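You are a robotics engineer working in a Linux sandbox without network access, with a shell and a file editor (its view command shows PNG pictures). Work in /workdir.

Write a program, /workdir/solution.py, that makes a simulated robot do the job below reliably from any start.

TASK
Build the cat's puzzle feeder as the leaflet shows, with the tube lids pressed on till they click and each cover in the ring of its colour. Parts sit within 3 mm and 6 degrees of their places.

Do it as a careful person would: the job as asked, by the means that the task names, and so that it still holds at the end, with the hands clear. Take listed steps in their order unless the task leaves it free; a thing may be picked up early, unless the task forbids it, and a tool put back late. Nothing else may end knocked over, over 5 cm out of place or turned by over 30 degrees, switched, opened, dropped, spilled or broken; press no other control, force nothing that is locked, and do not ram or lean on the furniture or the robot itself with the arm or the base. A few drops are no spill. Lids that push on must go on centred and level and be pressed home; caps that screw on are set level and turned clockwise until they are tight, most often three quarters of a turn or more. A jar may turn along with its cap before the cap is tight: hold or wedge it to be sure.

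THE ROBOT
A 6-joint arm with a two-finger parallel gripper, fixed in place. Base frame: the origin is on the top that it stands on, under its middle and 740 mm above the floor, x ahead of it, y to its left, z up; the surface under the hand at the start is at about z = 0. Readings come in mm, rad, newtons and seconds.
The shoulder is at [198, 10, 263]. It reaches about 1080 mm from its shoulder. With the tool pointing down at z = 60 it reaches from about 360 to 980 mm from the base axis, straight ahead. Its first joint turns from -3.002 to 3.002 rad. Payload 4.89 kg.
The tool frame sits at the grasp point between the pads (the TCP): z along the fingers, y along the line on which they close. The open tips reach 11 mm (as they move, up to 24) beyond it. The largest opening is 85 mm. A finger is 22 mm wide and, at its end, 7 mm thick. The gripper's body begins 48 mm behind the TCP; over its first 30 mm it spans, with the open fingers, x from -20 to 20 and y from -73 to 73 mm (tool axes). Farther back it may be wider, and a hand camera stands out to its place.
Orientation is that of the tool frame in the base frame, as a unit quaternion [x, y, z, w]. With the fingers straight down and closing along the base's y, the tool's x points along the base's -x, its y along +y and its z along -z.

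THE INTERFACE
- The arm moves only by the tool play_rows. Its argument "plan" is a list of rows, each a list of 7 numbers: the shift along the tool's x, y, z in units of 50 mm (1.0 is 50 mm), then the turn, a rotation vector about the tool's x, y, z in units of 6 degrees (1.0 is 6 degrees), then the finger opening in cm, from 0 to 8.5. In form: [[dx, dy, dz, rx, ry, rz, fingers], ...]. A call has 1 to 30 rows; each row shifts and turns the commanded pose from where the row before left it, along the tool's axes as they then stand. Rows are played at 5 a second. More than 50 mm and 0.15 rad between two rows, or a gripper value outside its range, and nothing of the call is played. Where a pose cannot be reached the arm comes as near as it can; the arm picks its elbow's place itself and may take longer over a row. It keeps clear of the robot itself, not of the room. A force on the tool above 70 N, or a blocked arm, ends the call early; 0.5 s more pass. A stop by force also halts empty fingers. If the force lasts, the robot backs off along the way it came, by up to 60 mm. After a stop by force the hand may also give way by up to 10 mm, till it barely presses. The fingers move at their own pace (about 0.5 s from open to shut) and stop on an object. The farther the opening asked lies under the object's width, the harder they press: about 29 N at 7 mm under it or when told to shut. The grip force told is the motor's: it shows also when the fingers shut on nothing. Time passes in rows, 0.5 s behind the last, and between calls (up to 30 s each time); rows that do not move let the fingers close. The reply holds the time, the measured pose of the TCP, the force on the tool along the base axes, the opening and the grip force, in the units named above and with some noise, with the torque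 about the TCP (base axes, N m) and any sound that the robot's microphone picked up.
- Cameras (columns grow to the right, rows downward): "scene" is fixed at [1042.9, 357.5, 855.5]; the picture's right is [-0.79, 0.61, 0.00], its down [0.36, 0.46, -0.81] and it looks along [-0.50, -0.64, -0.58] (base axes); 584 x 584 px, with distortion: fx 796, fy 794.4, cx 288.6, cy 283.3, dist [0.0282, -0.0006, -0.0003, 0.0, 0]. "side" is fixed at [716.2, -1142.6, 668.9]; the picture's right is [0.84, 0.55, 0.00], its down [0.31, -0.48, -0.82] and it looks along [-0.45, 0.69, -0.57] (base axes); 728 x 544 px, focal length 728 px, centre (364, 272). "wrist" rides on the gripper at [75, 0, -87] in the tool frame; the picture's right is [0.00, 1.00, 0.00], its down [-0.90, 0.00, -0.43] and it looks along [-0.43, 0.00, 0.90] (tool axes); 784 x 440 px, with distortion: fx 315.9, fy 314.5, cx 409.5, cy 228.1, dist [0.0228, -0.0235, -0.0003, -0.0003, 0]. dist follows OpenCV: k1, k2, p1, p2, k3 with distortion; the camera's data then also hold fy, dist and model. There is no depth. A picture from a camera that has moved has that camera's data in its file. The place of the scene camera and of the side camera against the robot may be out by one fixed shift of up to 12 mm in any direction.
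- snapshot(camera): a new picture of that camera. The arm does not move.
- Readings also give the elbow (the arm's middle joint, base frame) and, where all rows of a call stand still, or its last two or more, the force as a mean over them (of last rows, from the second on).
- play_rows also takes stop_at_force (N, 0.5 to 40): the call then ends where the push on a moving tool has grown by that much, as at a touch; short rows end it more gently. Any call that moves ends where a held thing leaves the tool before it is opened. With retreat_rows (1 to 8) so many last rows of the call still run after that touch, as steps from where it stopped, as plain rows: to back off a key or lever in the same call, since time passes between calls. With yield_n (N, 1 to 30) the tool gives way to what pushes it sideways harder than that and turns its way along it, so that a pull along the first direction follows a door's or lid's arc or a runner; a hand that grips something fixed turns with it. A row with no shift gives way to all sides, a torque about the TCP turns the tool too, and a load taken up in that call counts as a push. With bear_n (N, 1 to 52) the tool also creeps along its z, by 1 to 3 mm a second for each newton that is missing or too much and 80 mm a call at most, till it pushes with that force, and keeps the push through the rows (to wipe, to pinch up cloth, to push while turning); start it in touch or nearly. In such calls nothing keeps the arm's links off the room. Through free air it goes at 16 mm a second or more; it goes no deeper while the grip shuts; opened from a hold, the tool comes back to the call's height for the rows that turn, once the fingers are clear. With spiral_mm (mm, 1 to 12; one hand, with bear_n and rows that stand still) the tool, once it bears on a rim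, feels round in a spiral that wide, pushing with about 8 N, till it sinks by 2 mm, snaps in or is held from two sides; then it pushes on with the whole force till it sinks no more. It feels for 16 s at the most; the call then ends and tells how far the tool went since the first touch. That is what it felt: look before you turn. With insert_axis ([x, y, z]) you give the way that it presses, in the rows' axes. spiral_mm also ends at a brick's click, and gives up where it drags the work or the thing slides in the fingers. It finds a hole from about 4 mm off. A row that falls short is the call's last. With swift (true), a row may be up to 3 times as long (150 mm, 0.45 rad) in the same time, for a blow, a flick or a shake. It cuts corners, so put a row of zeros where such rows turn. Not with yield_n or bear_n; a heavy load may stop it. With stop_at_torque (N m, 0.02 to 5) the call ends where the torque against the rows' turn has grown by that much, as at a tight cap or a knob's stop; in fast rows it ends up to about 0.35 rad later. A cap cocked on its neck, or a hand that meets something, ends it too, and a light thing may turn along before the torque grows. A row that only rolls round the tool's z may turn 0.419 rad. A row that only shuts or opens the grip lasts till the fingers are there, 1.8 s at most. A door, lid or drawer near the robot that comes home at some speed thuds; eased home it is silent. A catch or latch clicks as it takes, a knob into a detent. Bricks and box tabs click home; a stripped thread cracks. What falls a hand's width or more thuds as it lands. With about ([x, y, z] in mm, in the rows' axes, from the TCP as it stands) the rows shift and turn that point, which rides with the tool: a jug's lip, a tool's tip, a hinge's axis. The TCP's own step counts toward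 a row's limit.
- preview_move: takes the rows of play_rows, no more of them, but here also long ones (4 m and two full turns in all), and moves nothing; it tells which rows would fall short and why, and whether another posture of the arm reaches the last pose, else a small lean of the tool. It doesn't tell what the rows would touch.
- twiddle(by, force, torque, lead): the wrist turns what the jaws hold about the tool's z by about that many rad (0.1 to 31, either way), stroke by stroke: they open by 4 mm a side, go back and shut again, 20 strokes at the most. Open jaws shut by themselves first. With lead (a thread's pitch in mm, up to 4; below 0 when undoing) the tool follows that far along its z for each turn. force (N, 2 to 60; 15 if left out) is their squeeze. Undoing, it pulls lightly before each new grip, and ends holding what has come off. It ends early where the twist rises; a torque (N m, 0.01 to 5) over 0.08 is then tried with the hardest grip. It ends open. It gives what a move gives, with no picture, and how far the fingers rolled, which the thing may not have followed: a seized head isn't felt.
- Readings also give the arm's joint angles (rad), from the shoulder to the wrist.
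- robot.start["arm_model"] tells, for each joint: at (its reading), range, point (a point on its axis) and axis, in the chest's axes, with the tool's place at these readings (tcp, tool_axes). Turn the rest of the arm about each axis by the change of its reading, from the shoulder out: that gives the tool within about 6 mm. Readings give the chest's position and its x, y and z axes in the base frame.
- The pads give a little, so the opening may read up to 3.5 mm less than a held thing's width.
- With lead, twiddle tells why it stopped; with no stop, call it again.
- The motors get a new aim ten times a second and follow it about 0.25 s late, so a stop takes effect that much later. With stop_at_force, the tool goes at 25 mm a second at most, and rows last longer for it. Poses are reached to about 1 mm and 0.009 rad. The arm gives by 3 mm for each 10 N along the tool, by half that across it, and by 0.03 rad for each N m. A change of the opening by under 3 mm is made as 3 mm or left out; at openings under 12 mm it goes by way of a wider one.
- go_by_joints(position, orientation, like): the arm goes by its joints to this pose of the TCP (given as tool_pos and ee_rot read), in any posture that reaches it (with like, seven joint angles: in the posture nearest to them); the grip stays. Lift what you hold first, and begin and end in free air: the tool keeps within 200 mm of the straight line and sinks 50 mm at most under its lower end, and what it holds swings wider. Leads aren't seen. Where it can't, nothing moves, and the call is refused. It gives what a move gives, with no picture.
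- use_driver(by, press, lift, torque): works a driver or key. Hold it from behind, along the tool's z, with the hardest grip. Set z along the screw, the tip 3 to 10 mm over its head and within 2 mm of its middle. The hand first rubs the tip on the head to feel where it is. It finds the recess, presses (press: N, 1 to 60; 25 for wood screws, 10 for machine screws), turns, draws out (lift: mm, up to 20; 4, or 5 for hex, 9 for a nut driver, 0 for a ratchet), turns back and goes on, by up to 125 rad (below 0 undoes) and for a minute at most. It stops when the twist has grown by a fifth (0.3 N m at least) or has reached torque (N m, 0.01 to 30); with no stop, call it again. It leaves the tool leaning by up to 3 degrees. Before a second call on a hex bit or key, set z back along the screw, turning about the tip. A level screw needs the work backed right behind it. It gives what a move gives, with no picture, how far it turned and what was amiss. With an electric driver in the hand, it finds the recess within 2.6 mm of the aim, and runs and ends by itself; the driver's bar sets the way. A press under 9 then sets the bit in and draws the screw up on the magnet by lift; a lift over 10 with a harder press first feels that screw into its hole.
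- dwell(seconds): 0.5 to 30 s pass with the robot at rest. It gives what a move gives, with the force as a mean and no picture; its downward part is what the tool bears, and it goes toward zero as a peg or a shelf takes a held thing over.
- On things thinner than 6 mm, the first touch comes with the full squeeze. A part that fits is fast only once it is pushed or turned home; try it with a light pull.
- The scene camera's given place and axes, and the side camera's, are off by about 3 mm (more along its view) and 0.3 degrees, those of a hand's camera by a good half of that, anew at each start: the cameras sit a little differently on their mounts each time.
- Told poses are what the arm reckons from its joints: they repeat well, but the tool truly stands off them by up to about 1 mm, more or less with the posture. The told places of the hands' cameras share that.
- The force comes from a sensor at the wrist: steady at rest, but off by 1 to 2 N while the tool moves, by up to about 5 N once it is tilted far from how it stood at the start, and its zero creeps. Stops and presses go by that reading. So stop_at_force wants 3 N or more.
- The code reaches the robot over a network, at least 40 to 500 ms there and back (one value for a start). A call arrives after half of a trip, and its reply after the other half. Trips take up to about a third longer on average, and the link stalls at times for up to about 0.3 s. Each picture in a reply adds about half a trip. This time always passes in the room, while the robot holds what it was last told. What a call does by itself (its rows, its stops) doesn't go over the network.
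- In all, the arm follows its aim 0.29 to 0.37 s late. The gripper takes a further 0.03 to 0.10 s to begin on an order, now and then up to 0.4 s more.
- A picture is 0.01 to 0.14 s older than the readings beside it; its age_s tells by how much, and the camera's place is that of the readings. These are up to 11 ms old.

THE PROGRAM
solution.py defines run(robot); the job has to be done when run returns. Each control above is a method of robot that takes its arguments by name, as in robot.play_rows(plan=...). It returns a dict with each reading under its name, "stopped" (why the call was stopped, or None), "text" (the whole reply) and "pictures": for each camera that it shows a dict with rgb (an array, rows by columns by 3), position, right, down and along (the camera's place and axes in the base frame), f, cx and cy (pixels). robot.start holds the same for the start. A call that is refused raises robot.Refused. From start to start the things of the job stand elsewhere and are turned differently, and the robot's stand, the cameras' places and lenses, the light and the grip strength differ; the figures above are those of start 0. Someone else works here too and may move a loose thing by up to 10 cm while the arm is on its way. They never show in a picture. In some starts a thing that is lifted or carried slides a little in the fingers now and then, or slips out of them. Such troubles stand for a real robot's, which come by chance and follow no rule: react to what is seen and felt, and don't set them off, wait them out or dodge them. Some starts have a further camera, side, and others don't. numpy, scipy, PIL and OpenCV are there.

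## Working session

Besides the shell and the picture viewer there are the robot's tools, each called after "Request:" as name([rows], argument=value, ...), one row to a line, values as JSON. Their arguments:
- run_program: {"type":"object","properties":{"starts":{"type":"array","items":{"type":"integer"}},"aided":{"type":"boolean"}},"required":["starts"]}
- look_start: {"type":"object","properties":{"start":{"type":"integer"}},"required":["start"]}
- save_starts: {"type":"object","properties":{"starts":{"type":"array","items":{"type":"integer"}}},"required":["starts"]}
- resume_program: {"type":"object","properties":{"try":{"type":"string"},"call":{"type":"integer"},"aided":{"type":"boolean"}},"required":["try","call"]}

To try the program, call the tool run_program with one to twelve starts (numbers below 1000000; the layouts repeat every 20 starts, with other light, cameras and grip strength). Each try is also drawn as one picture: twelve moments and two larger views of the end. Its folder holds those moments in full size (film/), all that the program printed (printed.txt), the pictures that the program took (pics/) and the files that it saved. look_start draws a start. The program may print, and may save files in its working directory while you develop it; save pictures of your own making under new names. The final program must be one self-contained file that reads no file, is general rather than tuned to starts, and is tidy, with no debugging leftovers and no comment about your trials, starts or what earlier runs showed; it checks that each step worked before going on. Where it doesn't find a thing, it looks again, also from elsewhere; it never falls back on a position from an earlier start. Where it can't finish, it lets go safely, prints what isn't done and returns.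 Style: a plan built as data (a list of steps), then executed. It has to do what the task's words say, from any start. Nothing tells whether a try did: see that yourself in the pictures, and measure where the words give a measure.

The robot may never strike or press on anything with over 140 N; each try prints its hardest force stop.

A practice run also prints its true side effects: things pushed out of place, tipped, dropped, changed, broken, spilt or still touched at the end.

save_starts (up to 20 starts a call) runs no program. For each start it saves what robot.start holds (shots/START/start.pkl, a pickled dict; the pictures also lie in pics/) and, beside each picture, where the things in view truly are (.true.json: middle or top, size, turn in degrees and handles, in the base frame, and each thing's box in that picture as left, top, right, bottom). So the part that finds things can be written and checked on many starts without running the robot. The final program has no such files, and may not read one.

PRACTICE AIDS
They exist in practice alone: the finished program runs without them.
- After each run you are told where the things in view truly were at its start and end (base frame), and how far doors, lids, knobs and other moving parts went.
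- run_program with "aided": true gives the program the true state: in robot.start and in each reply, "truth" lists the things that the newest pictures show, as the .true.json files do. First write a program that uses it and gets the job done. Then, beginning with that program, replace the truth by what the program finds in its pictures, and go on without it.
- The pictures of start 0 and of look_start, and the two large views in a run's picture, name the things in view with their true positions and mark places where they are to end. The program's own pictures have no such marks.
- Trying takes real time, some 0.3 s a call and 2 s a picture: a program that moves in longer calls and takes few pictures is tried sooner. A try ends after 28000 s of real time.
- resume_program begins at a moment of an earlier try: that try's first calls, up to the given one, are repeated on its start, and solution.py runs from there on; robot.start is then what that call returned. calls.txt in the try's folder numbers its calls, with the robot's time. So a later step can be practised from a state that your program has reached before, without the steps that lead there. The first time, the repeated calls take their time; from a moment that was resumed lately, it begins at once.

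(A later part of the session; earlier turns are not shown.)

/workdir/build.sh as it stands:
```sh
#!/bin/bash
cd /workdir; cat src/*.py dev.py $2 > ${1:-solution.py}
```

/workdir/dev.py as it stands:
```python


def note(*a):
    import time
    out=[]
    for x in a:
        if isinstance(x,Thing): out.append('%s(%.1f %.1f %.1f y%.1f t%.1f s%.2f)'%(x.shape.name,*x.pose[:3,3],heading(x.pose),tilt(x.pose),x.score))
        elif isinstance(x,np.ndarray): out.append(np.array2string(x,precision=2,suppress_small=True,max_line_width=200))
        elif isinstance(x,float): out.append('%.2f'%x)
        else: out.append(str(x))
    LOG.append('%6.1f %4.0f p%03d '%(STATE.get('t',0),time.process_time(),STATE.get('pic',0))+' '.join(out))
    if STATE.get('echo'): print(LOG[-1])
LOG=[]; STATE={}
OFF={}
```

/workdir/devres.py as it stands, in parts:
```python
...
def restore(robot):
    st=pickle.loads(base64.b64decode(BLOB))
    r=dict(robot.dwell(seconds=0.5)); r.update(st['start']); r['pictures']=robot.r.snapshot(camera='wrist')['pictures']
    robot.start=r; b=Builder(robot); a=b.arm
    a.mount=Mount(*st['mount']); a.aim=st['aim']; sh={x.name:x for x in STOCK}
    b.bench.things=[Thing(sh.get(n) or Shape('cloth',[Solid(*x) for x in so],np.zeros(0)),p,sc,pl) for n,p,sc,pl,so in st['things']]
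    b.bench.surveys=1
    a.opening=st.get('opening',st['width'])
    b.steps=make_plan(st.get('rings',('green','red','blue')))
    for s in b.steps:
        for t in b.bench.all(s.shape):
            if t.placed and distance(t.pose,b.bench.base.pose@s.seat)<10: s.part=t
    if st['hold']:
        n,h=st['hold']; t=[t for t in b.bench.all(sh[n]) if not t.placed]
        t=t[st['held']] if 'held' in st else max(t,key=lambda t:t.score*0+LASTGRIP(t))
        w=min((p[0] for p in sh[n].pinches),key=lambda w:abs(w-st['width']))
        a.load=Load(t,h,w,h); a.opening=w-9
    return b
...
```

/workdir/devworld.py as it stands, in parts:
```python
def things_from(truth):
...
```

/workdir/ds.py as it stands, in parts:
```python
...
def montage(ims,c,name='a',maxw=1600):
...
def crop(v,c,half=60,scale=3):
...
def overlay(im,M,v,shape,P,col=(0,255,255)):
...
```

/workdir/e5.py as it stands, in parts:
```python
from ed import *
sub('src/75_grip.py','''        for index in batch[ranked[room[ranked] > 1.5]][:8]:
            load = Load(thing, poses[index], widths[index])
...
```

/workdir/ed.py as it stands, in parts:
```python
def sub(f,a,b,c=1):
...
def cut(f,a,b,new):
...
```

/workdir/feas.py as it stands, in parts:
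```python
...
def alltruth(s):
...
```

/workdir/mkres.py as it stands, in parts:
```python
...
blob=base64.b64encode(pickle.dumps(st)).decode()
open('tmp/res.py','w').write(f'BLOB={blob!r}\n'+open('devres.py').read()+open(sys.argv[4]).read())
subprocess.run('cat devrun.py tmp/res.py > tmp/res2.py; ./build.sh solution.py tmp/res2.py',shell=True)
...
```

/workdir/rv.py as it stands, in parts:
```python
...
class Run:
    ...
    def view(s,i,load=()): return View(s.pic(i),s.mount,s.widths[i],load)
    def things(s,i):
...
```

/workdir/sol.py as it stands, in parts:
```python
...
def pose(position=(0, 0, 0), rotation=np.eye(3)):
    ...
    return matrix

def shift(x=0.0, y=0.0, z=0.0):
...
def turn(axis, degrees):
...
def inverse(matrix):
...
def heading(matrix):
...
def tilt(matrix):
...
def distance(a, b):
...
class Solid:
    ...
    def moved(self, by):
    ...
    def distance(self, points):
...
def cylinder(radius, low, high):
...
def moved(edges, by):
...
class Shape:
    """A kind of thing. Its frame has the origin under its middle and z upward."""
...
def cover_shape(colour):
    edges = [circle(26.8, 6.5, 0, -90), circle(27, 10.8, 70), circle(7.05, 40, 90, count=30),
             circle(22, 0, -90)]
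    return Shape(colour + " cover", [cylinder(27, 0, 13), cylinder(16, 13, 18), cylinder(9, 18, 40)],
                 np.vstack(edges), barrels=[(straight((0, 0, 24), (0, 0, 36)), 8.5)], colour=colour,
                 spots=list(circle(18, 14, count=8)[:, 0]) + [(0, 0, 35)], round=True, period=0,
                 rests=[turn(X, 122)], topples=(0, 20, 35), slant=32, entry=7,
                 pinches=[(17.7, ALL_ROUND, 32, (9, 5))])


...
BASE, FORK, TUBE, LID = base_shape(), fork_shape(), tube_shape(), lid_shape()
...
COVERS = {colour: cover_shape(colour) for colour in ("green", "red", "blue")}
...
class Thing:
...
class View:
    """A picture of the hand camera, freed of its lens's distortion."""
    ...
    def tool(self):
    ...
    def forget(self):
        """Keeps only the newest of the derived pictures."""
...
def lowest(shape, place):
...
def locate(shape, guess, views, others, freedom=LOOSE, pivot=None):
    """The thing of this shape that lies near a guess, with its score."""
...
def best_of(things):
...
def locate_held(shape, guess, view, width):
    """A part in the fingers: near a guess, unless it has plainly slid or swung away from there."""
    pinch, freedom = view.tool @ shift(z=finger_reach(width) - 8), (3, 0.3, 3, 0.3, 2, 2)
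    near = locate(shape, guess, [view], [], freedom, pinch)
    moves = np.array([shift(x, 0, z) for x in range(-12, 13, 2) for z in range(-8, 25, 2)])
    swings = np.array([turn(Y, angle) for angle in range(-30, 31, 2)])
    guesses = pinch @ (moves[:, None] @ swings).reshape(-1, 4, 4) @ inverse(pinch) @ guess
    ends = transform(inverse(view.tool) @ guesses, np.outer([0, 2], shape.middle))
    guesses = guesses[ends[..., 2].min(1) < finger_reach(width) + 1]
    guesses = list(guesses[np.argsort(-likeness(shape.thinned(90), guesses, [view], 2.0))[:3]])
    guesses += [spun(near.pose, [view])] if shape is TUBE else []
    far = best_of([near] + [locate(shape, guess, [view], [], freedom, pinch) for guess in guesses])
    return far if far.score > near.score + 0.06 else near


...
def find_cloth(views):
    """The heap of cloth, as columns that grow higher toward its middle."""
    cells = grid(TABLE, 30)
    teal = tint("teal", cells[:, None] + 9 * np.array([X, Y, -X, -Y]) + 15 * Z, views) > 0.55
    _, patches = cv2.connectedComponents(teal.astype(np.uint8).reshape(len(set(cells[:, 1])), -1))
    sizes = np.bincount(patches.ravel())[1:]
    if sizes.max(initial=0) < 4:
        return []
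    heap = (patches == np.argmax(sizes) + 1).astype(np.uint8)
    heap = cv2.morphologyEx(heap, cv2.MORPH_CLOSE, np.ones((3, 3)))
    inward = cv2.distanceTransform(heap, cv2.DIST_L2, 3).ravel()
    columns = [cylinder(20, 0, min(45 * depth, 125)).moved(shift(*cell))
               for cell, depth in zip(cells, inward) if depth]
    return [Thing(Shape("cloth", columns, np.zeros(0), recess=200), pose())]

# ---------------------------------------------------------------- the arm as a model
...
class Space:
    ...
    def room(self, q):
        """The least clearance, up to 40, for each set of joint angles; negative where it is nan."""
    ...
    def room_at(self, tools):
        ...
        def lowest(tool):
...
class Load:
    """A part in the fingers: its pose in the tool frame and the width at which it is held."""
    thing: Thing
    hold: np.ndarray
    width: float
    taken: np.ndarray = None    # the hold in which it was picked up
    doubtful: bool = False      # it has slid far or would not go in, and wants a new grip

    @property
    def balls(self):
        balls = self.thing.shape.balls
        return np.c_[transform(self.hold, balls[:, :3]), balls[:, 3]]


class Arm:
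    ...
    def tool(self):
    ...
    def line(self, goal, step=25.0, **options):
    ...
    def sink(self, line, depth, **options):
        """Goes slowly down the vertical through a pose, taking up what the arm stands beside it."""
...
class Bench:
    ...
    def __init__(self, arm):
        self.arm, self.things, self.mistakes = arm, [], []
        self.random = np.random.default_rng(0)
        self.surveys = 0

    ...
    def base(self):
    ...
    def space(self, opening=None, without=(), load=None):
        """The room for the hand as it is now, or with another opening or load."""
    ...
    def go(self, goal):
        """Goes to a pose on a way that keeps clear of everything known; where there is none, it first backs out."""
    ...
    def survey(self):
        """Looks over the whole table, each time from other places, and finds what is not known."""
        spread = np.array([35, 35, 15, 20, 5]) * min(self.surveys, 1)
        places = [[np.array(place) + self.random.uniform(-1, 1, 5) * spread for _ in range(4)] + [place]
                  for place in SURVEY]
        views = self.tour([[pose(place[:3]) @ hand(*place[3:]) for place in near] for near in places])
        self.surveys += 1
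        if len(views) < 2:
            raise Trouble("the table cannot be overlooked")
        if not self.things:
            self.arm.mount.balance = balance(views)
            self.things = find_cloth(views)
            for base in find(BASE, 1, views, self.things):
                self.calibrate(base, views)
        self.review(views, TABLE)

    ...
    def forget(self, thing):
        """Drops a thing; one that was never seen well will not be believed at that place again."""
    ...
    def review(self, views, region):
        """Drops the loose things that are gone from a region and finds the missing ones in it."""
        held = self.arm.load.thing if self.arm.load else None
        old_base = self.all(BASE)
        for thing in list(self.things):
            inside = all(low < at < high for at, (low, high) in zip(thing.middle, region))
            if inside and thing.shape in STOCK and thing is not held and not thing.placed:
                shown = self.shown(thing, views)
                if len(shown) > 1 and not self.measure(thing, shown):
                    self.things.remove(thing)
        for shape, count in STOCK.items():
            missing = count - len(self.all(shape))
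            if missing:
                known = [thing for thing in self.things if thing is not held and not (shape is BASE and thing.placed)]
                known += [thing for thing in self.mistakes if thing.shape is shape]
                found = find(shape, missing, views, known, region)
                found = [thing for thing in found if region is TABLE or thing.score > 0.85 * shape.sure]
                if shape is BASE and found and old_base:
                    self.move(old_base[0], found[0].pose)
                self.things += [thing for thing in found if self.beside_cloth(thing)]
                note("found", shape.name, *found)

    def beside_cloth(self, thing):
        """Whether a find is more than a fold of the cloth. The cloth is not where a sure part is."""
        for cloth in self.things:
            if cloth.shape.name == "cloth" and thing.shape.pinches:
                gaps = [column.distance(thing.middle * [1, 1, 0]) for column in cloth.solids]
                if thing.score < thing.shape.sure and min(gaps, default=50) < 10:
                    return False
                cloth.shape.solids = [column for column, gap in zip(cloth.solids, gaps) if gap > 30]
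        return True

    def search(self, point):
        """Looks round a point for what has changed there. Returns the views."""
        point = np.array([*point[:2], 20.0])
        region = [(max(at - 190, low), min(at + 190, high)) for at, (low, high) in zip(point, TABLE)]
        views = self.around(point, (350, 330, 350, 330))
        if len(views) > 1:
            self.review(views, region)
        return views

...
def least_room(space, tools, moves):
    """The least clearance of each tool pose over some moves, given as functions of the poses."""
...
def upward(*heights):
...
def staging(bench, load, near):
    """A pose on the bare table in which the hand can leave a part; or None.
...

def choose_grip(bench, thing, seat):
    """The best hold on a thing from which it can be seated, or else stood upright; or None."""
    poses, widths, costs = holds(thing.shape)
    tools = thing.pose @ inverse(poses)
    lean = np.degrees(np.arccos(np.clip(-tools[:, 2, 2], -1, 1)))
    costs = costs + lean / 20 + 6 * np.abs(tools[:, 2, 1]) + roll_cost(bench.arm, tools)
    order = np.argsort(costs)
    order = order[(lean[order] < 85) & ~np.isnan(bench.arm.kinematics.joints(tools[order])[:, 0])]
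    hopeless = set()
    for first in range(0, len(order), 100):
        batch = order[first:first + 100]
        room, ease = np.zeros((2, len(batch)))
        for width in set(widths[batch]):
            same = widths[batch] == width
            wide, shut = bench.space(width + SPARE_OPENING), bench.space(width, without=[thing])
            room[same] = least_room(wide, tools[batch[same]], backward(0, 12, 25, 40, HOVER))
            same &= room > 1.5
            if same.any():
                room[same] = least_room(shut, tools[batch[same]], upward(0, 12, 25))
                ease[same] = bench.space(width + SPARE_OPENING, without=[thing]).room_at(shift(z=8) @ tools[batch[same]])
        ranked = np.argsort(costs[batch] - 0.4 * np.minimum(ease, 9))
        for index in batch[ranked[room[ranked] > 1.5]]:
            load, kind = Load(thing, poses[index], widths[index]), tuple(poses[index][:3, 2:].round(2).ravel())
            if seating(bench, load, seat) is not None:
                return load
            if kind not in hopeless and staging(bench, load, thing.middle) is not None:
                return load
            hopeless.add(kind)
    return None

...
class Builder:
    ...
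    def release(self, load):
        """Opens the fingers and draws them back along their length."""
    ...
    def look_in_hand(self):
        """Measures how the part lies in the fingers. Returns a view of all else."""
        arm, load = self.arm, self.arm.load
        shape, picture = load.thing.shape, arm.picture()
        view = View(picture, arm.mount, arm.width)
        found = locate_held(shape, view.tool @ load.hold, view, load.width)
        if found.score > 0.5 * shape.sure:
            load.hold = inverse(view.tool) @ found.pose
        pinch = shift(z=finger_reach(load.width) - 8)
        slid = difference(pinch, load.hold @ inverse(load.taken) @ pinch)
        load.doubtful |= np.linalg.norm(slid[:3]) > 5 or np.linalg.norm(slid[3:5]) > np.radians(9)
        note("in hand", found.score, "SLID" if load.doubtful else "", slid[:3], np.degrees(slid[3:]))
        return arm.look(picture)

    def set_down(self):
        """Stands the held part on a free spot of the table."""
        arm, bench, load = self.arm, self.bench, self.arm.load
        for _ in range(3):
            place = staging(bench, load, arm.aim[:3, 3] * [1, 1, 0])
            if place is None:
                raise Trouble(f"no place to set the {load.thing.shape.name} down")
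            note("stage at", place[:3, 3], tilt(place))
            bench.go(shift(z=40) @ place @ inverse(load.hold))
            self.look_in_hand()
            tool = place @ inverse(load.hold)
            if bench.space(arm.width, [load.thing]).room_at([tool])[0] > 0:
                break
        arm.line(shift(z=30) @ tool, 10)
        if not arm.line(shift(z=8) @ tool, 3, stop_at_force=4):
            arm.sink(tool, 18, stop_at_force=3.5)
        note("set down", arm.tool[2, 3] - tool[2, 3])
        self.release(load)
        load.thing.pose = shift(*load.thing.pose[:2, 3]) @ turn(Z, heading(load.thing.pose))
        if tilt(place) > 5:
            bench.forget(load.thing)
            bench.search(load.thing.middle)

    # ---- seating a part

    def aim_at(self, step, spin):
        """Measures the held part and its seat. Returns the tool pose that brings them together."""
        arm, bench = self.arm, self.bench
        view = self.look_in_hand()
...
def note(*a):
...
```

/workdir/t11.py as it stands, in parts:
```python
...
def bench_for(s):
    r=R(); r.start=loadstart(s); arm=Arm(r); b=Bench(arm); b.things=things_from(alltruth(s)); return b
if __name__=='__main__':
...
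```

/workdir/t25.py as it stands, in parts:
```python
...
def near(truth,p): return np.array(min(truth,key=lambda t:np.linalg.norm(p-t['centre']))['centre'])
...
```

```bash
cd /workdir && export OMP_NUM_THREADS=1 OPENBLAS_NUM_THREADS=1 && grep -B4 -A6 "775.7" runs/021_start11/log.txt | cut -c1-150; cat > t37.py <<'E'
from rv import *
ims=[]
for s,ps in ((11,(100,101,102)),(17,(101,102,103))):
  r=Run(21,s)
  for p in ps:
    v=r.view(p); st=r.state[p]
    tr=[t for t in st['truth'] if 'green' in t['name']]
    sh=COVERS['green']
    P=v.tool@st['hold'][1] if st['hold'] else [t for t in r.things(p) if t.shape is sh][0].pose
    im,M=crop(v,Thing(sh,P).middle,90,3); ims.append(overlay(im,M,v,sh,P))
    print(p,[(t['centre'],t['tilt']) for t in tr],'tilt',round(tilt(P)),Thing(sh,P).middle)
montage(ims,3)
E
python3 t37.py
```

```text
 765.9  107 p100 measure green cover(492.6 -927.3 -0.1 y-0.4 t0.0 s0.65) green cover(492.7 -927.2 0.0 y-0.4 t0.0 s0.71) 2
 765.9  108 p100 confirms 0.70 1.00
 765.9  108 p100 grip green cover(492.7 -927.2 0.0 y-0.4 t0.0 s0.71) lean 30.00 rel 30.00 hold [ 8.5  0.  42.6]
 773.6  108 p100 closed 16.40 [-1.41  0.42 -2.24]
 775.7  108 p101 in hand 0.32 SLID [-6.58 -0.32  3.55] [-0.01 -0.31 -0.15]
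 775.7  108 p101 stage at [ 560. -660.    0.] 0.00
 780.5  108 p102 in hand 0.44 SLID [ 2.25 -0.35 -2.11] [  0.06 -30.57  -0.08]
 785.8  108 p102 set down 14.34
 797.7  109 p104 measure green cover(561.1 -660.3 0.0 y15.1 t0.0 s0.71) green cover(561.6 -661.8 -0.0 y15.1 t0.0 s0.78) 2
 797.7  109 p104 confirms 0.77 1.00
 797.7  109 p104 grip green cover(561.6 -661.8 -0.0 y15.1 t0.0 s0.78) lean 0.00 rel 0.00 hold [ 0.    0.   46.89]
 805.3  109 p104 closed 17.60 [-0.46  0.84 -0.45]
100 [([493.0, -927.0, 20.0], 0)] tilt 0 [ 492.63 -927.34   19.92]
101 [([493.0, -934.0, 42.0], 0)] tilt 0 [ 493.24 -926.83   41.74]
102 [([561.0, -659.0, 59.0], 0)] tilt 0 [ 560.84 -659.68   59.55]
101 [([535.0, -913.0, 20.0], 0)] tilt 1 [ 534.01 -914.44   20.3 ]
102 [([537.0, -920.0, 43.0], 0)] tilt 0 [ 534.65 -913.19   43.6 ]
103 [([560.0, -638.0, 60.0], 0)] tilt 0 [ 560.18 -639.24   60.35]
```

View /workdir/tmp/a.png

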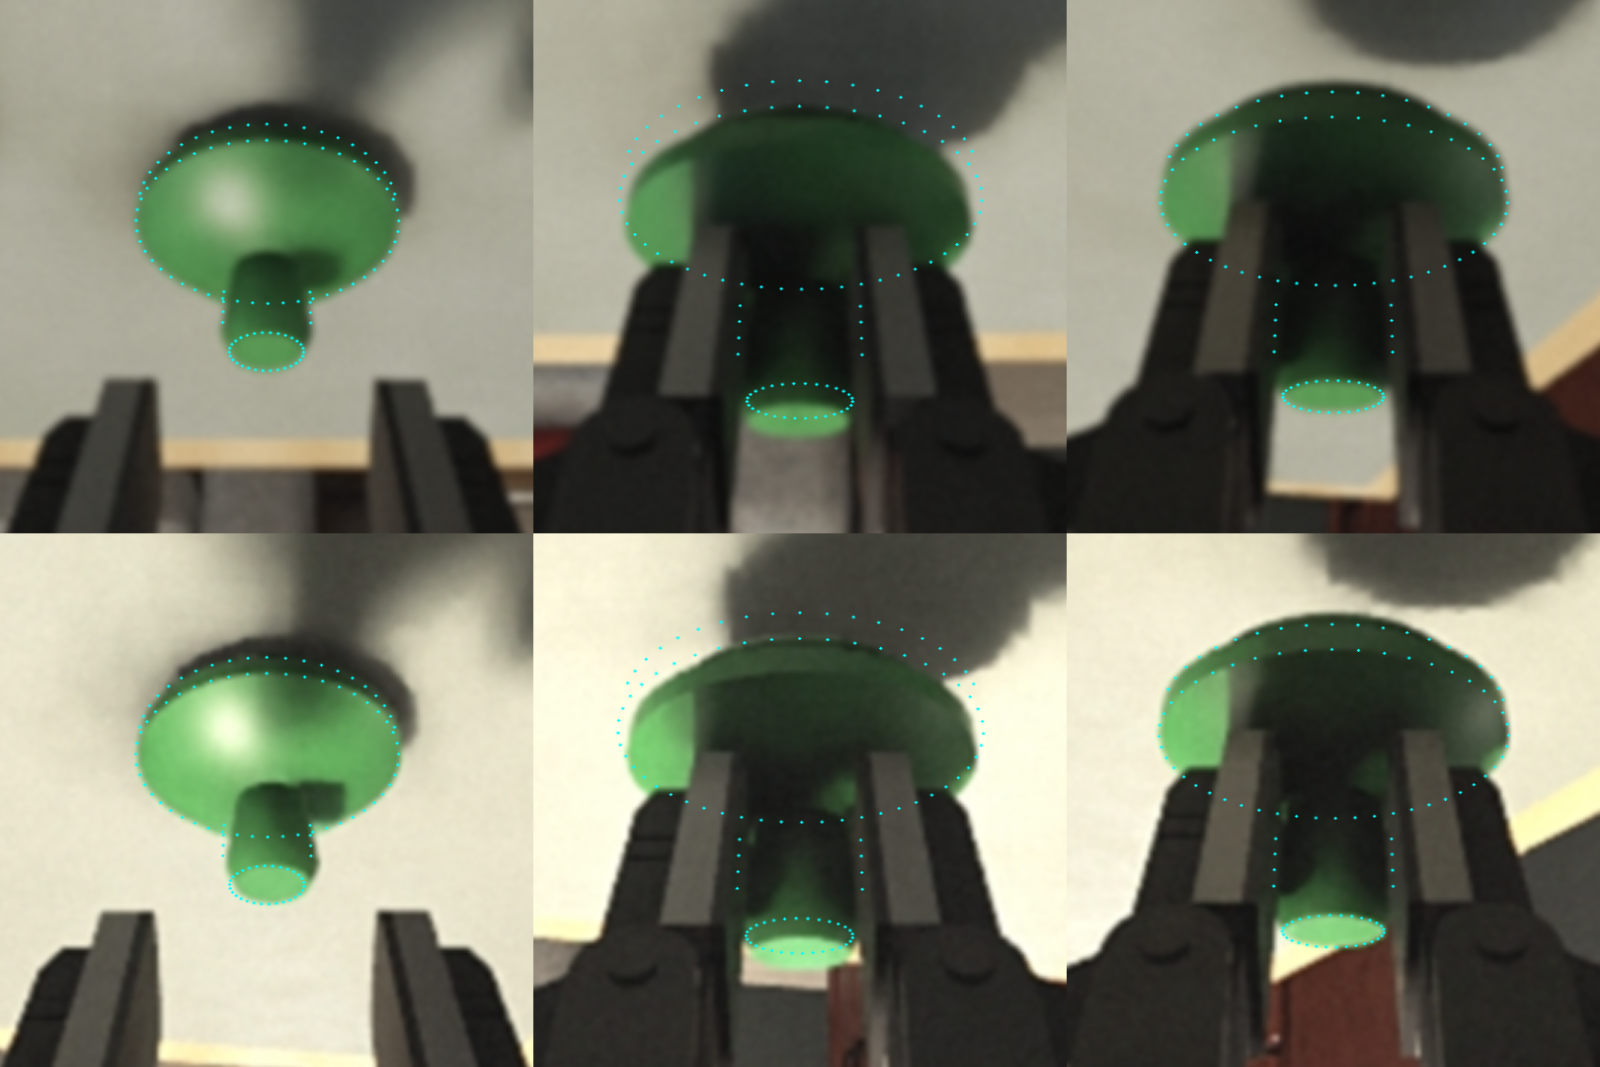

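```bash
cd /workdir && export OMP_NUM_THREADS=1 OPENBLAS_NUM_THREADS=1 && python3 - <<'E'
from ed import *
f='src/75_grip.py'
sub(f,'''            same &= room > 1.5
            if same.any():
                room[same] = least_room(shut, tools[batch[same]], upward(0, 12, 25))
''','''            same &= room > 1.5
            if same.any():
                room[same] = np.minimum(least_room(shut, tools[batch[same]], upward(0, 12, 25)),
                                        bench.space(width + 5).room_at(tools[batch[same]]))
''')
sub(f,'''def choose_grip(bench, thing, seat):
    """The best hold on a thing from which it can be seated, or else stood upright; or None."""
''','''def best_grip(bench, thing, seat):
    """The best hold on a thing from which it can be seated, or else stood upright; or None."""
''')
open(f,'a').write('''

def choose_grip(bench, thing, seat):
    """Like best_grip; where there is none, the hand may brush the edge of the cloth."""
    load = best_grip(bench, thing, seat)
    for slope in (0.7, 0.45):
        if load is None and bench.trim_cloth(thing, slope):
            load = best_grip(bench, thing, seat)
    return load
''')
f='src/70_bench.py'
cut(f,'    def beside_cloth(','    def search(','''    def trim_cloth(self, thing, slope):
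        """Lets the cloth rise no steeper than a slope from a thing. Returns whether that lowers it."""
        cloth, lowered = self.cloth.shape, False
        for column in list(cloth.solids):
            height = slope * (column.distance(thing.middle * [1, 1, 0]) - 15)
            if height < 2 * column.half[2] - 1:
                cloth.solids = [other for other in cloth.solids if other is not column]
                cloth.solids += [cylinder(20, 0, height).moved(shift(*column.pose[:2, 3]))] if height > 5 else []
                lowered = True
        return lowered

    def add(self, thing):
        """Notes a find, unless it is a weak one on the cloth, and thus a fold."""
        if thing.shape.pinches:
            foot = thing.middle * [1, 1, 0]
            if thing.score < thing.shape.sure and any(column.distance(foot) < 10 for column in self.cloth.solids):
                return
            self.trim_cloth(thing, 1.5)
        self.things.append(thing)

''')
sub(f,'''                self.things += [thing for thing in found if self.beside_cloth(thing)]
''','''                for thing in found:
                    self.add(thing)
''')
sub(f,'''            self.things = find_cloth(views)
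''','''            self.cloth.shape.solids = find_cloth(views)
            self.things.append(self.cloth)
''')
sub(f,'''        self.random = np.random''','''        self.cloth = Thing(Shape("cloth", [], np.zeros(0), recess=200), pose())
        self.random = np.random''')
f='src/45_find.py'
sub(f,'''    columns = [cylinder(20, 0, min(45 * depth, 125)).moved(shift(*cell))
               for cell, depth in zip(cells, inward) if depth]
    return [Thing(Shape("cloth", columns, np.zeros(0), recess=200), pose())]
''','''    return [cylinder(20, 0, min(45 * depth, 125)).moved(shift(*cell)) for cell, depth in zip(cells, inward) if depth]

''')
sub(f,'''    far = best_of([near] + [locate(shape, guess, [view], [], freedom, pinch) for guess in guesses])
    return far if far.score > near.score + 0.06 else near
''','''    rivals = [locate(shape, guess, [view], [], freedom, pinch) for guess in guesses]
    return best_of([near] + [rival for rival in rivals
                             if rival.score > near.score + 0.06 + 0.004 * tilt(inverse(near.pose) @ rival.pose)])
''')
f='src/20_shapes.py'
sub(f,"[cylinder(27, 0, 13), cylinder(16, 13, 18), cylinder(9, 18, 40)]","[cylinder(27, 0, 13), cylinder(20, 13, 16), cylinder(14, 16, 19), cylinder(9, 19, 40)]")
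f='src/60_arm.py'
sub(f,'''    taken: np.ndarray = None    # the hold in which it was picked up
''','''    taken: np.ndarray = None    # the hold in which it was picked up; its thing keeps the pose that it had then
''')
f='src/80_build.py'
sub(f,'''        view = View(picture, arm.mount, arm.width)
        found = locate_held(shape, view.tool @ load.hold, view, load.width)
        if found.score > 0.5 * shape.sure:
''','''        view = View(picture, arm.mount, arm.width)
        found = locate_held(shape, view.tool @ load.hold, view, load.width)
        edge_on = shape is LID and tilt(load.thing.pose) > 120
        if found.score > 0.5 * shape.sure and not edge_on:
''')
cut(f,'    def set_down(self):','    # ---- seating a part','''    def set_down(self):
        """Stands the held part on a free spot of the table, or else puts it back where it was."""
        arm, bench, load = self.arm, self.bench, self.arm.load
        for _ in range(3):
            place = staging(bench, load, arm.aim[:3, 3] * [1, 1, 0])
            if place is None:
                place = load.thing.pose @ inverse(load.taken) @ load.hold
                place[2, 3] += lowest(load.thing.shape, load.thing.pose) - lowest(load.thing.shape, place)
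            note("stage at", place[:3, 3], tilt(place))
            bench.go(shift(z=40) @ place @ inverse(load.hold))
            self.look_in_hand()
            tool = place @ inverse(load.hold)
            if bench.space(arm.width, [load.thing]).room_at([tool])[0] > 0:
                break
        arm.line(shift(z=30) @ tool, 10)
        if not arm.line(shift(z=8) @ tool, 3, stop_at_force=4):
            arm.sink(tool, 18, stop_at_force=3.5)
        note("set down", arm.tool[2, 3] - tool[2, 3])
        self.release(load)
        load.thing.pose = shift(*load.thing.pose[:2, 3]) @ turn(Z, heading(load.thing.pose))
        if tilt(place) > 5 or place[2, 3] > 2:
            bench.forget(load.thing)
            bench.search(load.thing.middle)

''')
sub('devres.py',"    b.bench.surveys=1\n","    b.bench.surveys=1; b.bench.cloth=([t for t in b.bench.things if t.shape.name=='cloth']+[b.bench.cloth])[0]; b.bench.cloth.shape.recess=200\n")
sub('t11.py',"b.things=things_from(alltruth(s)); return b","b.things=things_from(alltruth(s)); return b")
E
./build.sh sol.py;  python3 t11.py 0 1 2 3 4 5 7 8 9 10 11 12 13 14 15 16 18 19; cat > t41.py <<'E'
from rv import *
from t11 import bench_for
r=Run(21,12); b=bench_for(12); T=r.things(87); b.things=T; b.cloth=[t for t in T if t.shape.name=='cloth'][0]
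lid=[t for t in T if t.shape is LID and not t.placed][0]; seat=b.base.pose@shift(62,40,122)
L=choose_grip(b,lid,seat); print(L and (lid.pose@inverse(L.hold)))
E
python3 t41.py
```

```text
0 2s tube(308,-116) lean7 rel7 direct; green cover(118,-774) lean22 rel22 direct
1 1s fork(580,-830) lean22 rel22 direct; tube(205,-228) lean7 rel7 direct; lid(182,-141) lean37 rel37 stage
2 1s fork(305,-915) lean15 rel15 direct; fork(134,-952) lean15 rel14 direct; green cover(608,-783) lean15 rel14 direct
3 1s blue cover(133,-831) lean15 rel14 direct
4 2s green cover(177,-990) lean22 rel22 direct
5 2s tube(307,-77) lean7 rel7 stage; lid(250,-50) lean22 rel22 stage
7 1s tube(190,-229) lean7 rel7 direct; lid(171,-69) lean45 rel45 stage
8 1s blue cover(282,-992) lean29 rel30 direct; green cover(389,-870) lean7 rel7 direct
9 1s fork(518,-856) lean15 rel15 direct; tube(236,-165) lean15 rel14 stage; blue cover(331,-937) lean15 rel14 direct
10 1s tube(136,-271) lean7 rel7 stage; green cover(140,-975) lean15 rel15 direct
11 1s fork(582,-899) lean45 rel45 stage; lid(169,-151) lean37 rel37 stage; green cover(493,-927) lean29 rel30 direct
12 1s lid(199,-44) lean37 rel37 stage; blue cover(112,-805) lean22 rel22 direct; green cover(277,-984) lean22 rel22 direct
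13 1s fork(483,-884) lean22 rel22 direct; tube(307,-127) lean7 rel7 direct; lid(172,-180) lean37 rel37 stage; blue cover(231,-917) lean7 rel7 direct
14 1s fork(89,-849) lean7 rel7 direct; fork(153,-936) lean7 rel7 direct; tube(281,-176) lean7 rel7 direct; lid(154,-280) lean7 rel7 direct; green cover(148,-1008) lean30 rel30 direct
15 1s fork(475,-897) lean30 rel30 direct; lid(346,-24) lean7 rel7 direct; blue cover(176,-791) lean7 rel7 direct
16 1s tube(239,-201) lean7 rel7 direct; lid(395,-110) lean7 rel7 direct; green cover(160,-930) lean15 rel14 direct
18 1s fork(473,-967) lean52 rel52 stage; green cover(203,-994) lean22 rel22 direct
19 1s green cover(126,-980) lean22 rel22 direct
[[ -0.77   0.26  -0.59 202.46]
 [  0.21   0.97   0.16 -45.4 ]
 [  0.61  -0.    -0.79  26.48]
 [  0.     0.     0.     1.  ]]
```

```bash
cd /workdir && ./build.sh solution.py devrun.py
```

```text
(no output)
```

Request:
run_program(starts=[12,14,15,16,18,19], aided=true)

```text
start 12: the program ran to its end; ended at 879 s after 412 calls; force stops 0; side effects: none; picture: runs/022_start12/film.png
truly, at the start (base frame, mm): puzzle feeder base middle [360.0, -492.0, 12.0], turned 90.0 degrees; bamboo fork middle [179.0, -610.0, 58.0], turned -133.0 degrees; bamboo fork middle [305.0, -815.0, 64.0], turned 90.0 degrees; bamboo fork middle [305.0, -755.0, 64.0], turned 90.0 degrees; bamboo fork middle [246.0, -607.0, 58.0], turned -29.0 degrees; treat tube middle [328.0, -272.0, 45.0], turned 91.0 degrees; treat tube middle [326.0, -184.0, 45.0], turned 91.0 degrees; treat tube middle [213.0, -349.0, 39.0], turned 73.0 degrees; blue well cover middle [112.0, -805.0, 20.0], turned 56.0 degrees; red well cover middle [389.0, -700.0, 26.0], turned 90.0 degrees; green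 well cover middle [277.0, -984.0, 20.0], turned -126.0 degrees; tube lid middle [411.0, -195.0, 19.0], turned -125.0 degrees; tube lid middle [530.0, -360.0, 7.0], turned -154.0 degrees; tube lid middle [199.0, -44.0, 7.0], turned -172.0 degrees; puzzle feeder leaflet middle [31.0, -530.0, 133.0], turned 93.0 degrees
truly, at the end (base frame, mm): puzzle feeder base middle [360.0, -492.0, 12.0], turned 90.0 degrees; bamboo fork middle [320.0, -523.0, 64.0], turned -89.0 degrees; bamboo fork middle [319.0, -399.0, 64.0], turned 91.0 degrees; bamboo fork middle [320.0, -461.0, 64.0], turned 91.0 degrees; bamboo fork middle [321.0, -585.0, 64.0], turned -89.0 degrees; treat tube middle [320.0, -492.0, 93.0], turned 91.0 degrees; treat tube middle [320.0, -431.0, 93.0], turned 90.0 degrees; treat tube middle [321.0, -555.0, 93.0], turned 90.0 degrees; blue well cover middle [402.0, -569.0, 37.0], turned 115.0 degrees; red well cover middle [403.0, -491.0, 37.0], turned 91.0 degrees; green well cover middle [401.0, -414.0, 37.0], turned -140.0 degrees; tube lid middle [320.0, -492.0, 128.0], turned -79.0 degrees; tube lid middle [321.0, -555.0, 128.0], turned -109.0 degrees; tube lid middle [320.0, -431.0, 128.0], turned -52.0 degrees
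the blue cover has slid in the fingers

start 14: the program ran to its end; ended at 987 s after 488 calls; force stops 0; side effects: none; picture: runs/022_start14/film.png
truly, at the start (base frame, mm): puzzle feeder base middle [329.0, -564.0, 12.0], turned 89.0 degrees; bamboo fork middle [153.0, -936.0, 58.0], turned -73.0 degrees; bamboo fork middle [305.0, -865.0, 64.0], turned 90.0 degrees; bamboo fork middle [305.0, -805.0, 64.0], turned 90.0 degrees; bamboo fork middle [89.0, -849.0, 58.0], turned 155.0 degrees; treat tube middle [560.0, -398.0, 39.0], turned 55.0 degrees; treat tube middle [312.0, -258.0, 45.0], turned 111.0 degrees; treat tube middle [281.0, -176.0, 45.0], turned 111.0 degrees; blue well cover middle [492.0, -675.0, 20.0], turned 28.0 degrees; red well cover middle [389.0, -750.0, 26.0], turned 90.0 degrees; green well cover middle [148.0, -1008.0, 20.0], turned 165.0 degrees; tube lid middle [473.0, -298.0, 15.0], turned -122.0 degrees; tube lid middle [433.0, -224.0, 19.0], turned -84.0 degrees; tube lid middle [154.0, -280.0, 7.0], turned 24.0 degrees; feeder tube board middle [348.0, -245.0, 6.0], turned 111.0 degrees; teal t-shirt middle [293.0, 29.0, 34.0], its own corners (two of the hem, then the upper outer ends) [[293.0, 98.0, 2.0], [293.0, 41.0, 1.0], [199.0, 0.0, 1.0], [375.0, 88.0, 5.0]], the middle of its top edge [288.0, -62.0, 2.0], 21% lying open
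truly, at the end (base frame, mm): puzzle feeder base middle [329.0, -564.0, 12.0], turned 89.0 degrees; bamboo fork middle [289.0, -471.0, 64.0], turned 90.0 degrees; bamboo fork middle [289.0, -595.0, 64.0], turned 90.0 degrees; bamboo fork middle [288.0, -657.0, 64.0], turned 90.0 degrees; bamboo fork middle [289.0, -532.0, 64.0], turned 90.0 degrees; treat tube middle [288.0, -626.0, 93.0], turned 89.0 degrees; treat tube middle [289.0, -563.0, 93.0], turned 89.0 degrees; treat tube middle [289.0, -501.0, 93.0], turned 89.0 degrees; blue well cover middle [370.0, -642.0, 37.0], turned 70.0 degrees; red well cover middle [371.0, -565.0, 37.0], turned 121.0 degrees; green well cover middle [148.0, -1008.0, 20.0], turned 165.0 degrees; tube lid middle [289.0, -563.0, 128.0], turned -142.0 degrees; tube lid middle [289.0, -501.0, 128.0], turned -44.0 degrees; tube lid middle [288.0, -626.0, 128.0], turned 129.0 degrees; feeder tube board middle [348.0, -245.0, 6.0], turned 111.0 degrees
the fork slipped out
the fingers did not shut on the lid
no green cover within reach
no green cover within reach
no green cover within reach
not done: green cover

start 15: the program ran to its end; ended at 795 s after 380 calls; force stops 0; side effects: none; picture: runs/022_start15/film.png
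truly, at the start (base frame, mm): puzzle feeder base middle [333.0, -445.0, 12.0], turned 88.0 degrees; bamboo fork middle [475.0, -897.0, 58.0], turned -111.0 degrees; bamboo fork middle [305.0, -765.0, 64.0], turned 90.0 degrees; bamboo fork middle [305.0, -705.0, 64.0], turned 90.0 degrees; bamboo fork middle [193.0, -582.0, 58.0], turned -175.0 degrees; treat tube middle [485.0, -225.0, 39.0], turned 65.0 degrees; treat tube middle [307.0, -165.0, 45.0], turned 90.0 degrees; treat tube middle [439.0, -9.0, 39.0], turned -51.0 degrees; blue well cover middle [176.0, -791.0, 20.0], turned -137.0 degrees; red well cover middle [389.0, -650.0, 26.0], turned 90.0 degrees; green well cover middle [530.0, -701.0, 20.0], turned 93.0 degrees; tube lid middle [330.0, -277.0, 19.0], turned -90.0 degrees; tube lid middle [417.0, -145.0, 19.0], turned 170.0 degrees; tube lid middle [346.0, -24.0, 15.0], turned -7.0 degrees; feeder tube board middle [345.0, -165.0, 6.0], turned 90.0 degrees
truly, at the end (base frame, mm): puzzle feeder base middle [333.0, -445.0, 12.0], turned 88.0 degrees; bamboo fork middle [296.0, -351.0, 64.0], turned -92.0 degrees; bamboo fork middle [294.0, -413.0, 64.0], turned 88.0 degrees; bamboo fork middle [292.0, -475.0, 64.0], turned 88.0 degrees; bamboo fork middle [289.0, -537.0, 64.0], turned -92.0 degrees; treat tube middle [293.0, -443.0, 93.0], turned 88.0 degrees; treat tube middle [291.0, -505.0, 93.0], turned 88.0 degrees; treat tube middle [295.0, -381.0, 93.0], turned -92.0 degrees; blue well cover middle [372.0, -524.0, 37.0], turned 28.0 degrees; red well cover middle [375.0, -447.0, 37.0], turned 88.0 degrees; green well cover middle [378.0, -368.0, 37.0], turned 91.0 degrees; tube lid middle [291.0, -505.0, 128.0], turned -123.0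 degrees; tube lid middle [293.0, -443.0, 128.0], turned -162.0 degrees; tube lid middle [295.0, -381.0, 128.0], turned -23.0 degrees; feeder fork board middle [345.0, -735.0, 6.0], turned 90.0 degrees

start 16: the program ran to its end; ended at 805 s after 382 calls; force stops 0; side effects: none; picture: runs/022_start16/film.png
truly, at the start (base frame, mm): puzzle feeder base middle [380.0, -541.0, 12.0], turned 91.0 degrees; bamboo fork middle [155.0, -847.0, 58.0], turned -38.0 degrees; bamboo fork middle [313.0, -860.0, 64.0], turned 92.0 degrees; bamboo fork middle [311.0, -800.0, 64.0], turned 92.0 degrees; bamboo fork middle [492.0, -741.0, 58.0], turned 175.0 degrees; treat tube middle [307.0, -338.0, 45.0], turned 88.0 degrees; treat tube middle [310.0, -250.0, 45.0], turned 88.0 degrees; treat tube middle [239.0, -201.0, 39.0], turned -37.0 degrees; blue well cover middle [195.0, -675.0, 20.0], turned 38.0 degrees; red well cover middle [393.0, -742.0, 26.0], turned 92.0 degrees; green well cover middle [160.0, -930.0, 20.0], turned -20.0 degrees; tube lid middle [395.0, -232.0, 19.0], turned -48.0 degrees; tube lid middle [516.0, -357.0, 7.0], turned 164.0 degrees; tube lid middle [395.0, -110.0, 14.0], turned 38.0 degrees; feeder tube board middle [348.0, -251.0, 6.0], turned 88.0 degrees
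truly, at the end (base frame, mm): puzzle feeder base middle [380.0, -541.0, 12.0], turned 91.0 degrees; bamboo fork middle [339.0, -448.0, 64.0], turned -89.0 degrees; bamboo fork middle [340.0, -510.0, 64.0], turned 91.0 degrees; bamboo fork middle [342.0, -634.0, 64.0], turned 91.0 degrees; bamboo fork middle [341.0, -572.0, 64.0], turned 91.0 degrees; treat tube middle [341.0, -603.0, 93.0], turned 91.0 degrees; treat tube middle [340.0, -542.0, 93.0], turned 91.0 degrees; treat tube middle [339.0, -479.0, 93.0], turned 91.0 degrees; blue well cover middle [424.0, -619.0, 37.0], turned 9.0 degrees; red well cover middle [423.0, -540.0, 37.0], turned 92.0 degrees; green well cover middle [421.0, -463.0, 37.0], turned 11.0 degrees; tube lid middle [340.0, -542.0, 128.0], turned -2.0 degrees; tube lid middle [341.0, -603.0, 128.0], turned -151.0 degrees; tube lid middle [339.0, -479.0, 128.0], turned 55.0 degrees; feeder tube board middle [348.0, -251.0, 6.0], turned 88.0 degrees

start 18: the program ran to its end; ended at 997 s after 441 calls; force stops 0; side effects: none; picture: runs/022_start18/film.png
truly, at the start (base frame, mm): puzzle feeder base middle [360.0, -548.0, 12.0], turned 95.0 degrees; bamboo fork middle [175.0, -842.0, 58.0], turned -178.0 degrees; bamboo fork middle [305.0, -865.0, 64.0], turned 90.0 degrees; bamboo fork middle [305.0, -805.0, 64.0], turned 90.0 degrees; bamboo fork middle [473.0, -967.0, 58.0], turned 84.0 degrees; treat tube middle [334.0, -323.0, 45.0], turned 88.0 degrees; treat tube middle [337.0, -235.0, 45.0], turned 88.0 degrees; treat tube middle [263.0, -210.0, 39.0], turned -15.0 degrees; blue well cover middle [212.0, -645.0, 20.0], turned -14.0 degrees; red well cover middle [389.0, -750.0, 26.0], turned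 90.0 degrees; green well cover middle [203.0, -994.0, 20.0], turned -92.0 degrees; tube lid middle [471.0, -297.0, 15.0], turned 154.0 degrees; tube lid middle [389.0, -339.0, 19.0], turned -174.0 degrees; tube lid middle [458.0, -167.0, 19.0], turned 42.0 degrees; puzzle feeder leaflet middle [41.0, -529.0, 133.0], turned 90.0 degrees
truly, at the end (base frame, mm): puzzle feeder base middle [360.0, -548.0, 12.0], turned 95.0 degrees; bamboo fork middle [317.0, -521.0, 64.0], turned -85.0 degrees; bamboo fork middle [323.0, -583.0, 64.0], turned 95.0 degrees; bamboo fork middle [329.0, -645.0, 64.0], turned 96.0 degrees; bamboo fork middle [312.0, -459.0, 64.0], turned 95.0 degrees; treat tube middle [325.0, -614.0, 93.0], turned 95.0 degrees; treat tube middle [320.0, -552.0, 93.0], turned 96.0 degrees; treat tube middle [315.0, -490.0, 93.0], turned 95.0 degrees; blue well cover middle [409.0, -622.0, 37.0], turned -39.0 degrees; red well cover middle [402.0, -545.0, 37.0], turned 95.0 degrees; green well cover middle [395.0, -466.0, 37.0], turned -115.0 degrees; tube lid middle [320.0, -552.0, 128.0], turned -82.0 degrees; tube lid middle [325.0, -614.0, 128.0], turned -129.0 degrees; tube lid middle [315.0, -490.0, 128.0], turned 77.0 degrees; feeder tube board middle [375.0, -236.0, 6.0], turned 88.0 degrees
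the fingers did not shut on the lid
the lid slipped out

start 19: the program ran to its end; ended at 879 s after 490 calls; force stops 0; side effects: none; picture: runs/022_start19/film.png
truly, at the start (base frame, mm): puzzle feeder base middle [345.0, -550.0, 12.0], turned 90.0 degrees; bamboo fork middle [209.0, -637.0, 58.0], turned 116.0 degrees; bamboo fork middle [305.0, -865.0, 64.0], turned 90.0 degrees; bamboo fork middle [305.0, -805.0, 64.0], turned 90.0 degrees; bamboo fork middle [221.0, -721.0, 58.0], turned 43.0 degrees; treat tube middle [500.0, -299.0, 39.0], turned 58.0 degrees; treat tube middle [307.0, -265.0, 45.0], turned 90.0 degrees; treat tube middle [372.0, -103.0, 39.0], turned -8.0 degrees; blue well cover middle [517.0, -680.0, 20.0], turned -23.0 degrees; red well cover middle [389.0, -750.0, 26.0], turned 90.0 degrees; green well cover middle [126.0, -980.0, 20.0], turned -59.0 degrees; tube lid middle [425.0, -389.0, 15.0], turned -175.0 degrees; tube lid middle [572.0, -414.0, 7.0], turned -68.0 degrees; tube lid middle [246.0, -340.0, 15.0], turned 57.0 degrees; puzzle feeder leaflet middle [26.0, -531.0, 133.0], turned 91.0 degrees
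truly, at the end (base frame, mm): puzzle feeder base middle [345.0, -550.0, 12.0], turned 90.0 degrees; bamboo fork middle [305.0, -643.0, 64.0], turned 90.0 degrees; bamboo fork middle [305.0, -457.0, 64.0], turned 90.0 degrees; bamboo fork middle [305.0, -519.0, 64.0], turned 90.0 degrees; bamboo fork middle [305.0, -581.0, 64.0], turned 90.0 degrees; treat tube middle [305.0, -550.0, 93.0], turned -90.0 degrees; treat tube middle [305.0, -612.0, 93.0], turned 89.0 degrees; treat tube middle [305.0, -489.0, 93.0], turned -90.0 degrees; blue well cover middle [387.0, -627.0, 37.0], turned -52.0 degrees; red well cover middle [387.0, -550.0, 37.0], turned 60.0 degrees; green well cover middle [387.0, -472.0, 37.0], turned -55.0 degrees; tube lid middle [305.0, -489.0, 128.0], turned -135.0 degrees; tube lid middle [305.0, -550.0, 128.0], turned -24.0 degrees; tube lid middle [305.0, -612.0, 128.0], turned 145.0 degrees; feeder tube board middle [345.0, -265.0, 6.0], turned 90.0 degrees
tube 2 does not go in
```

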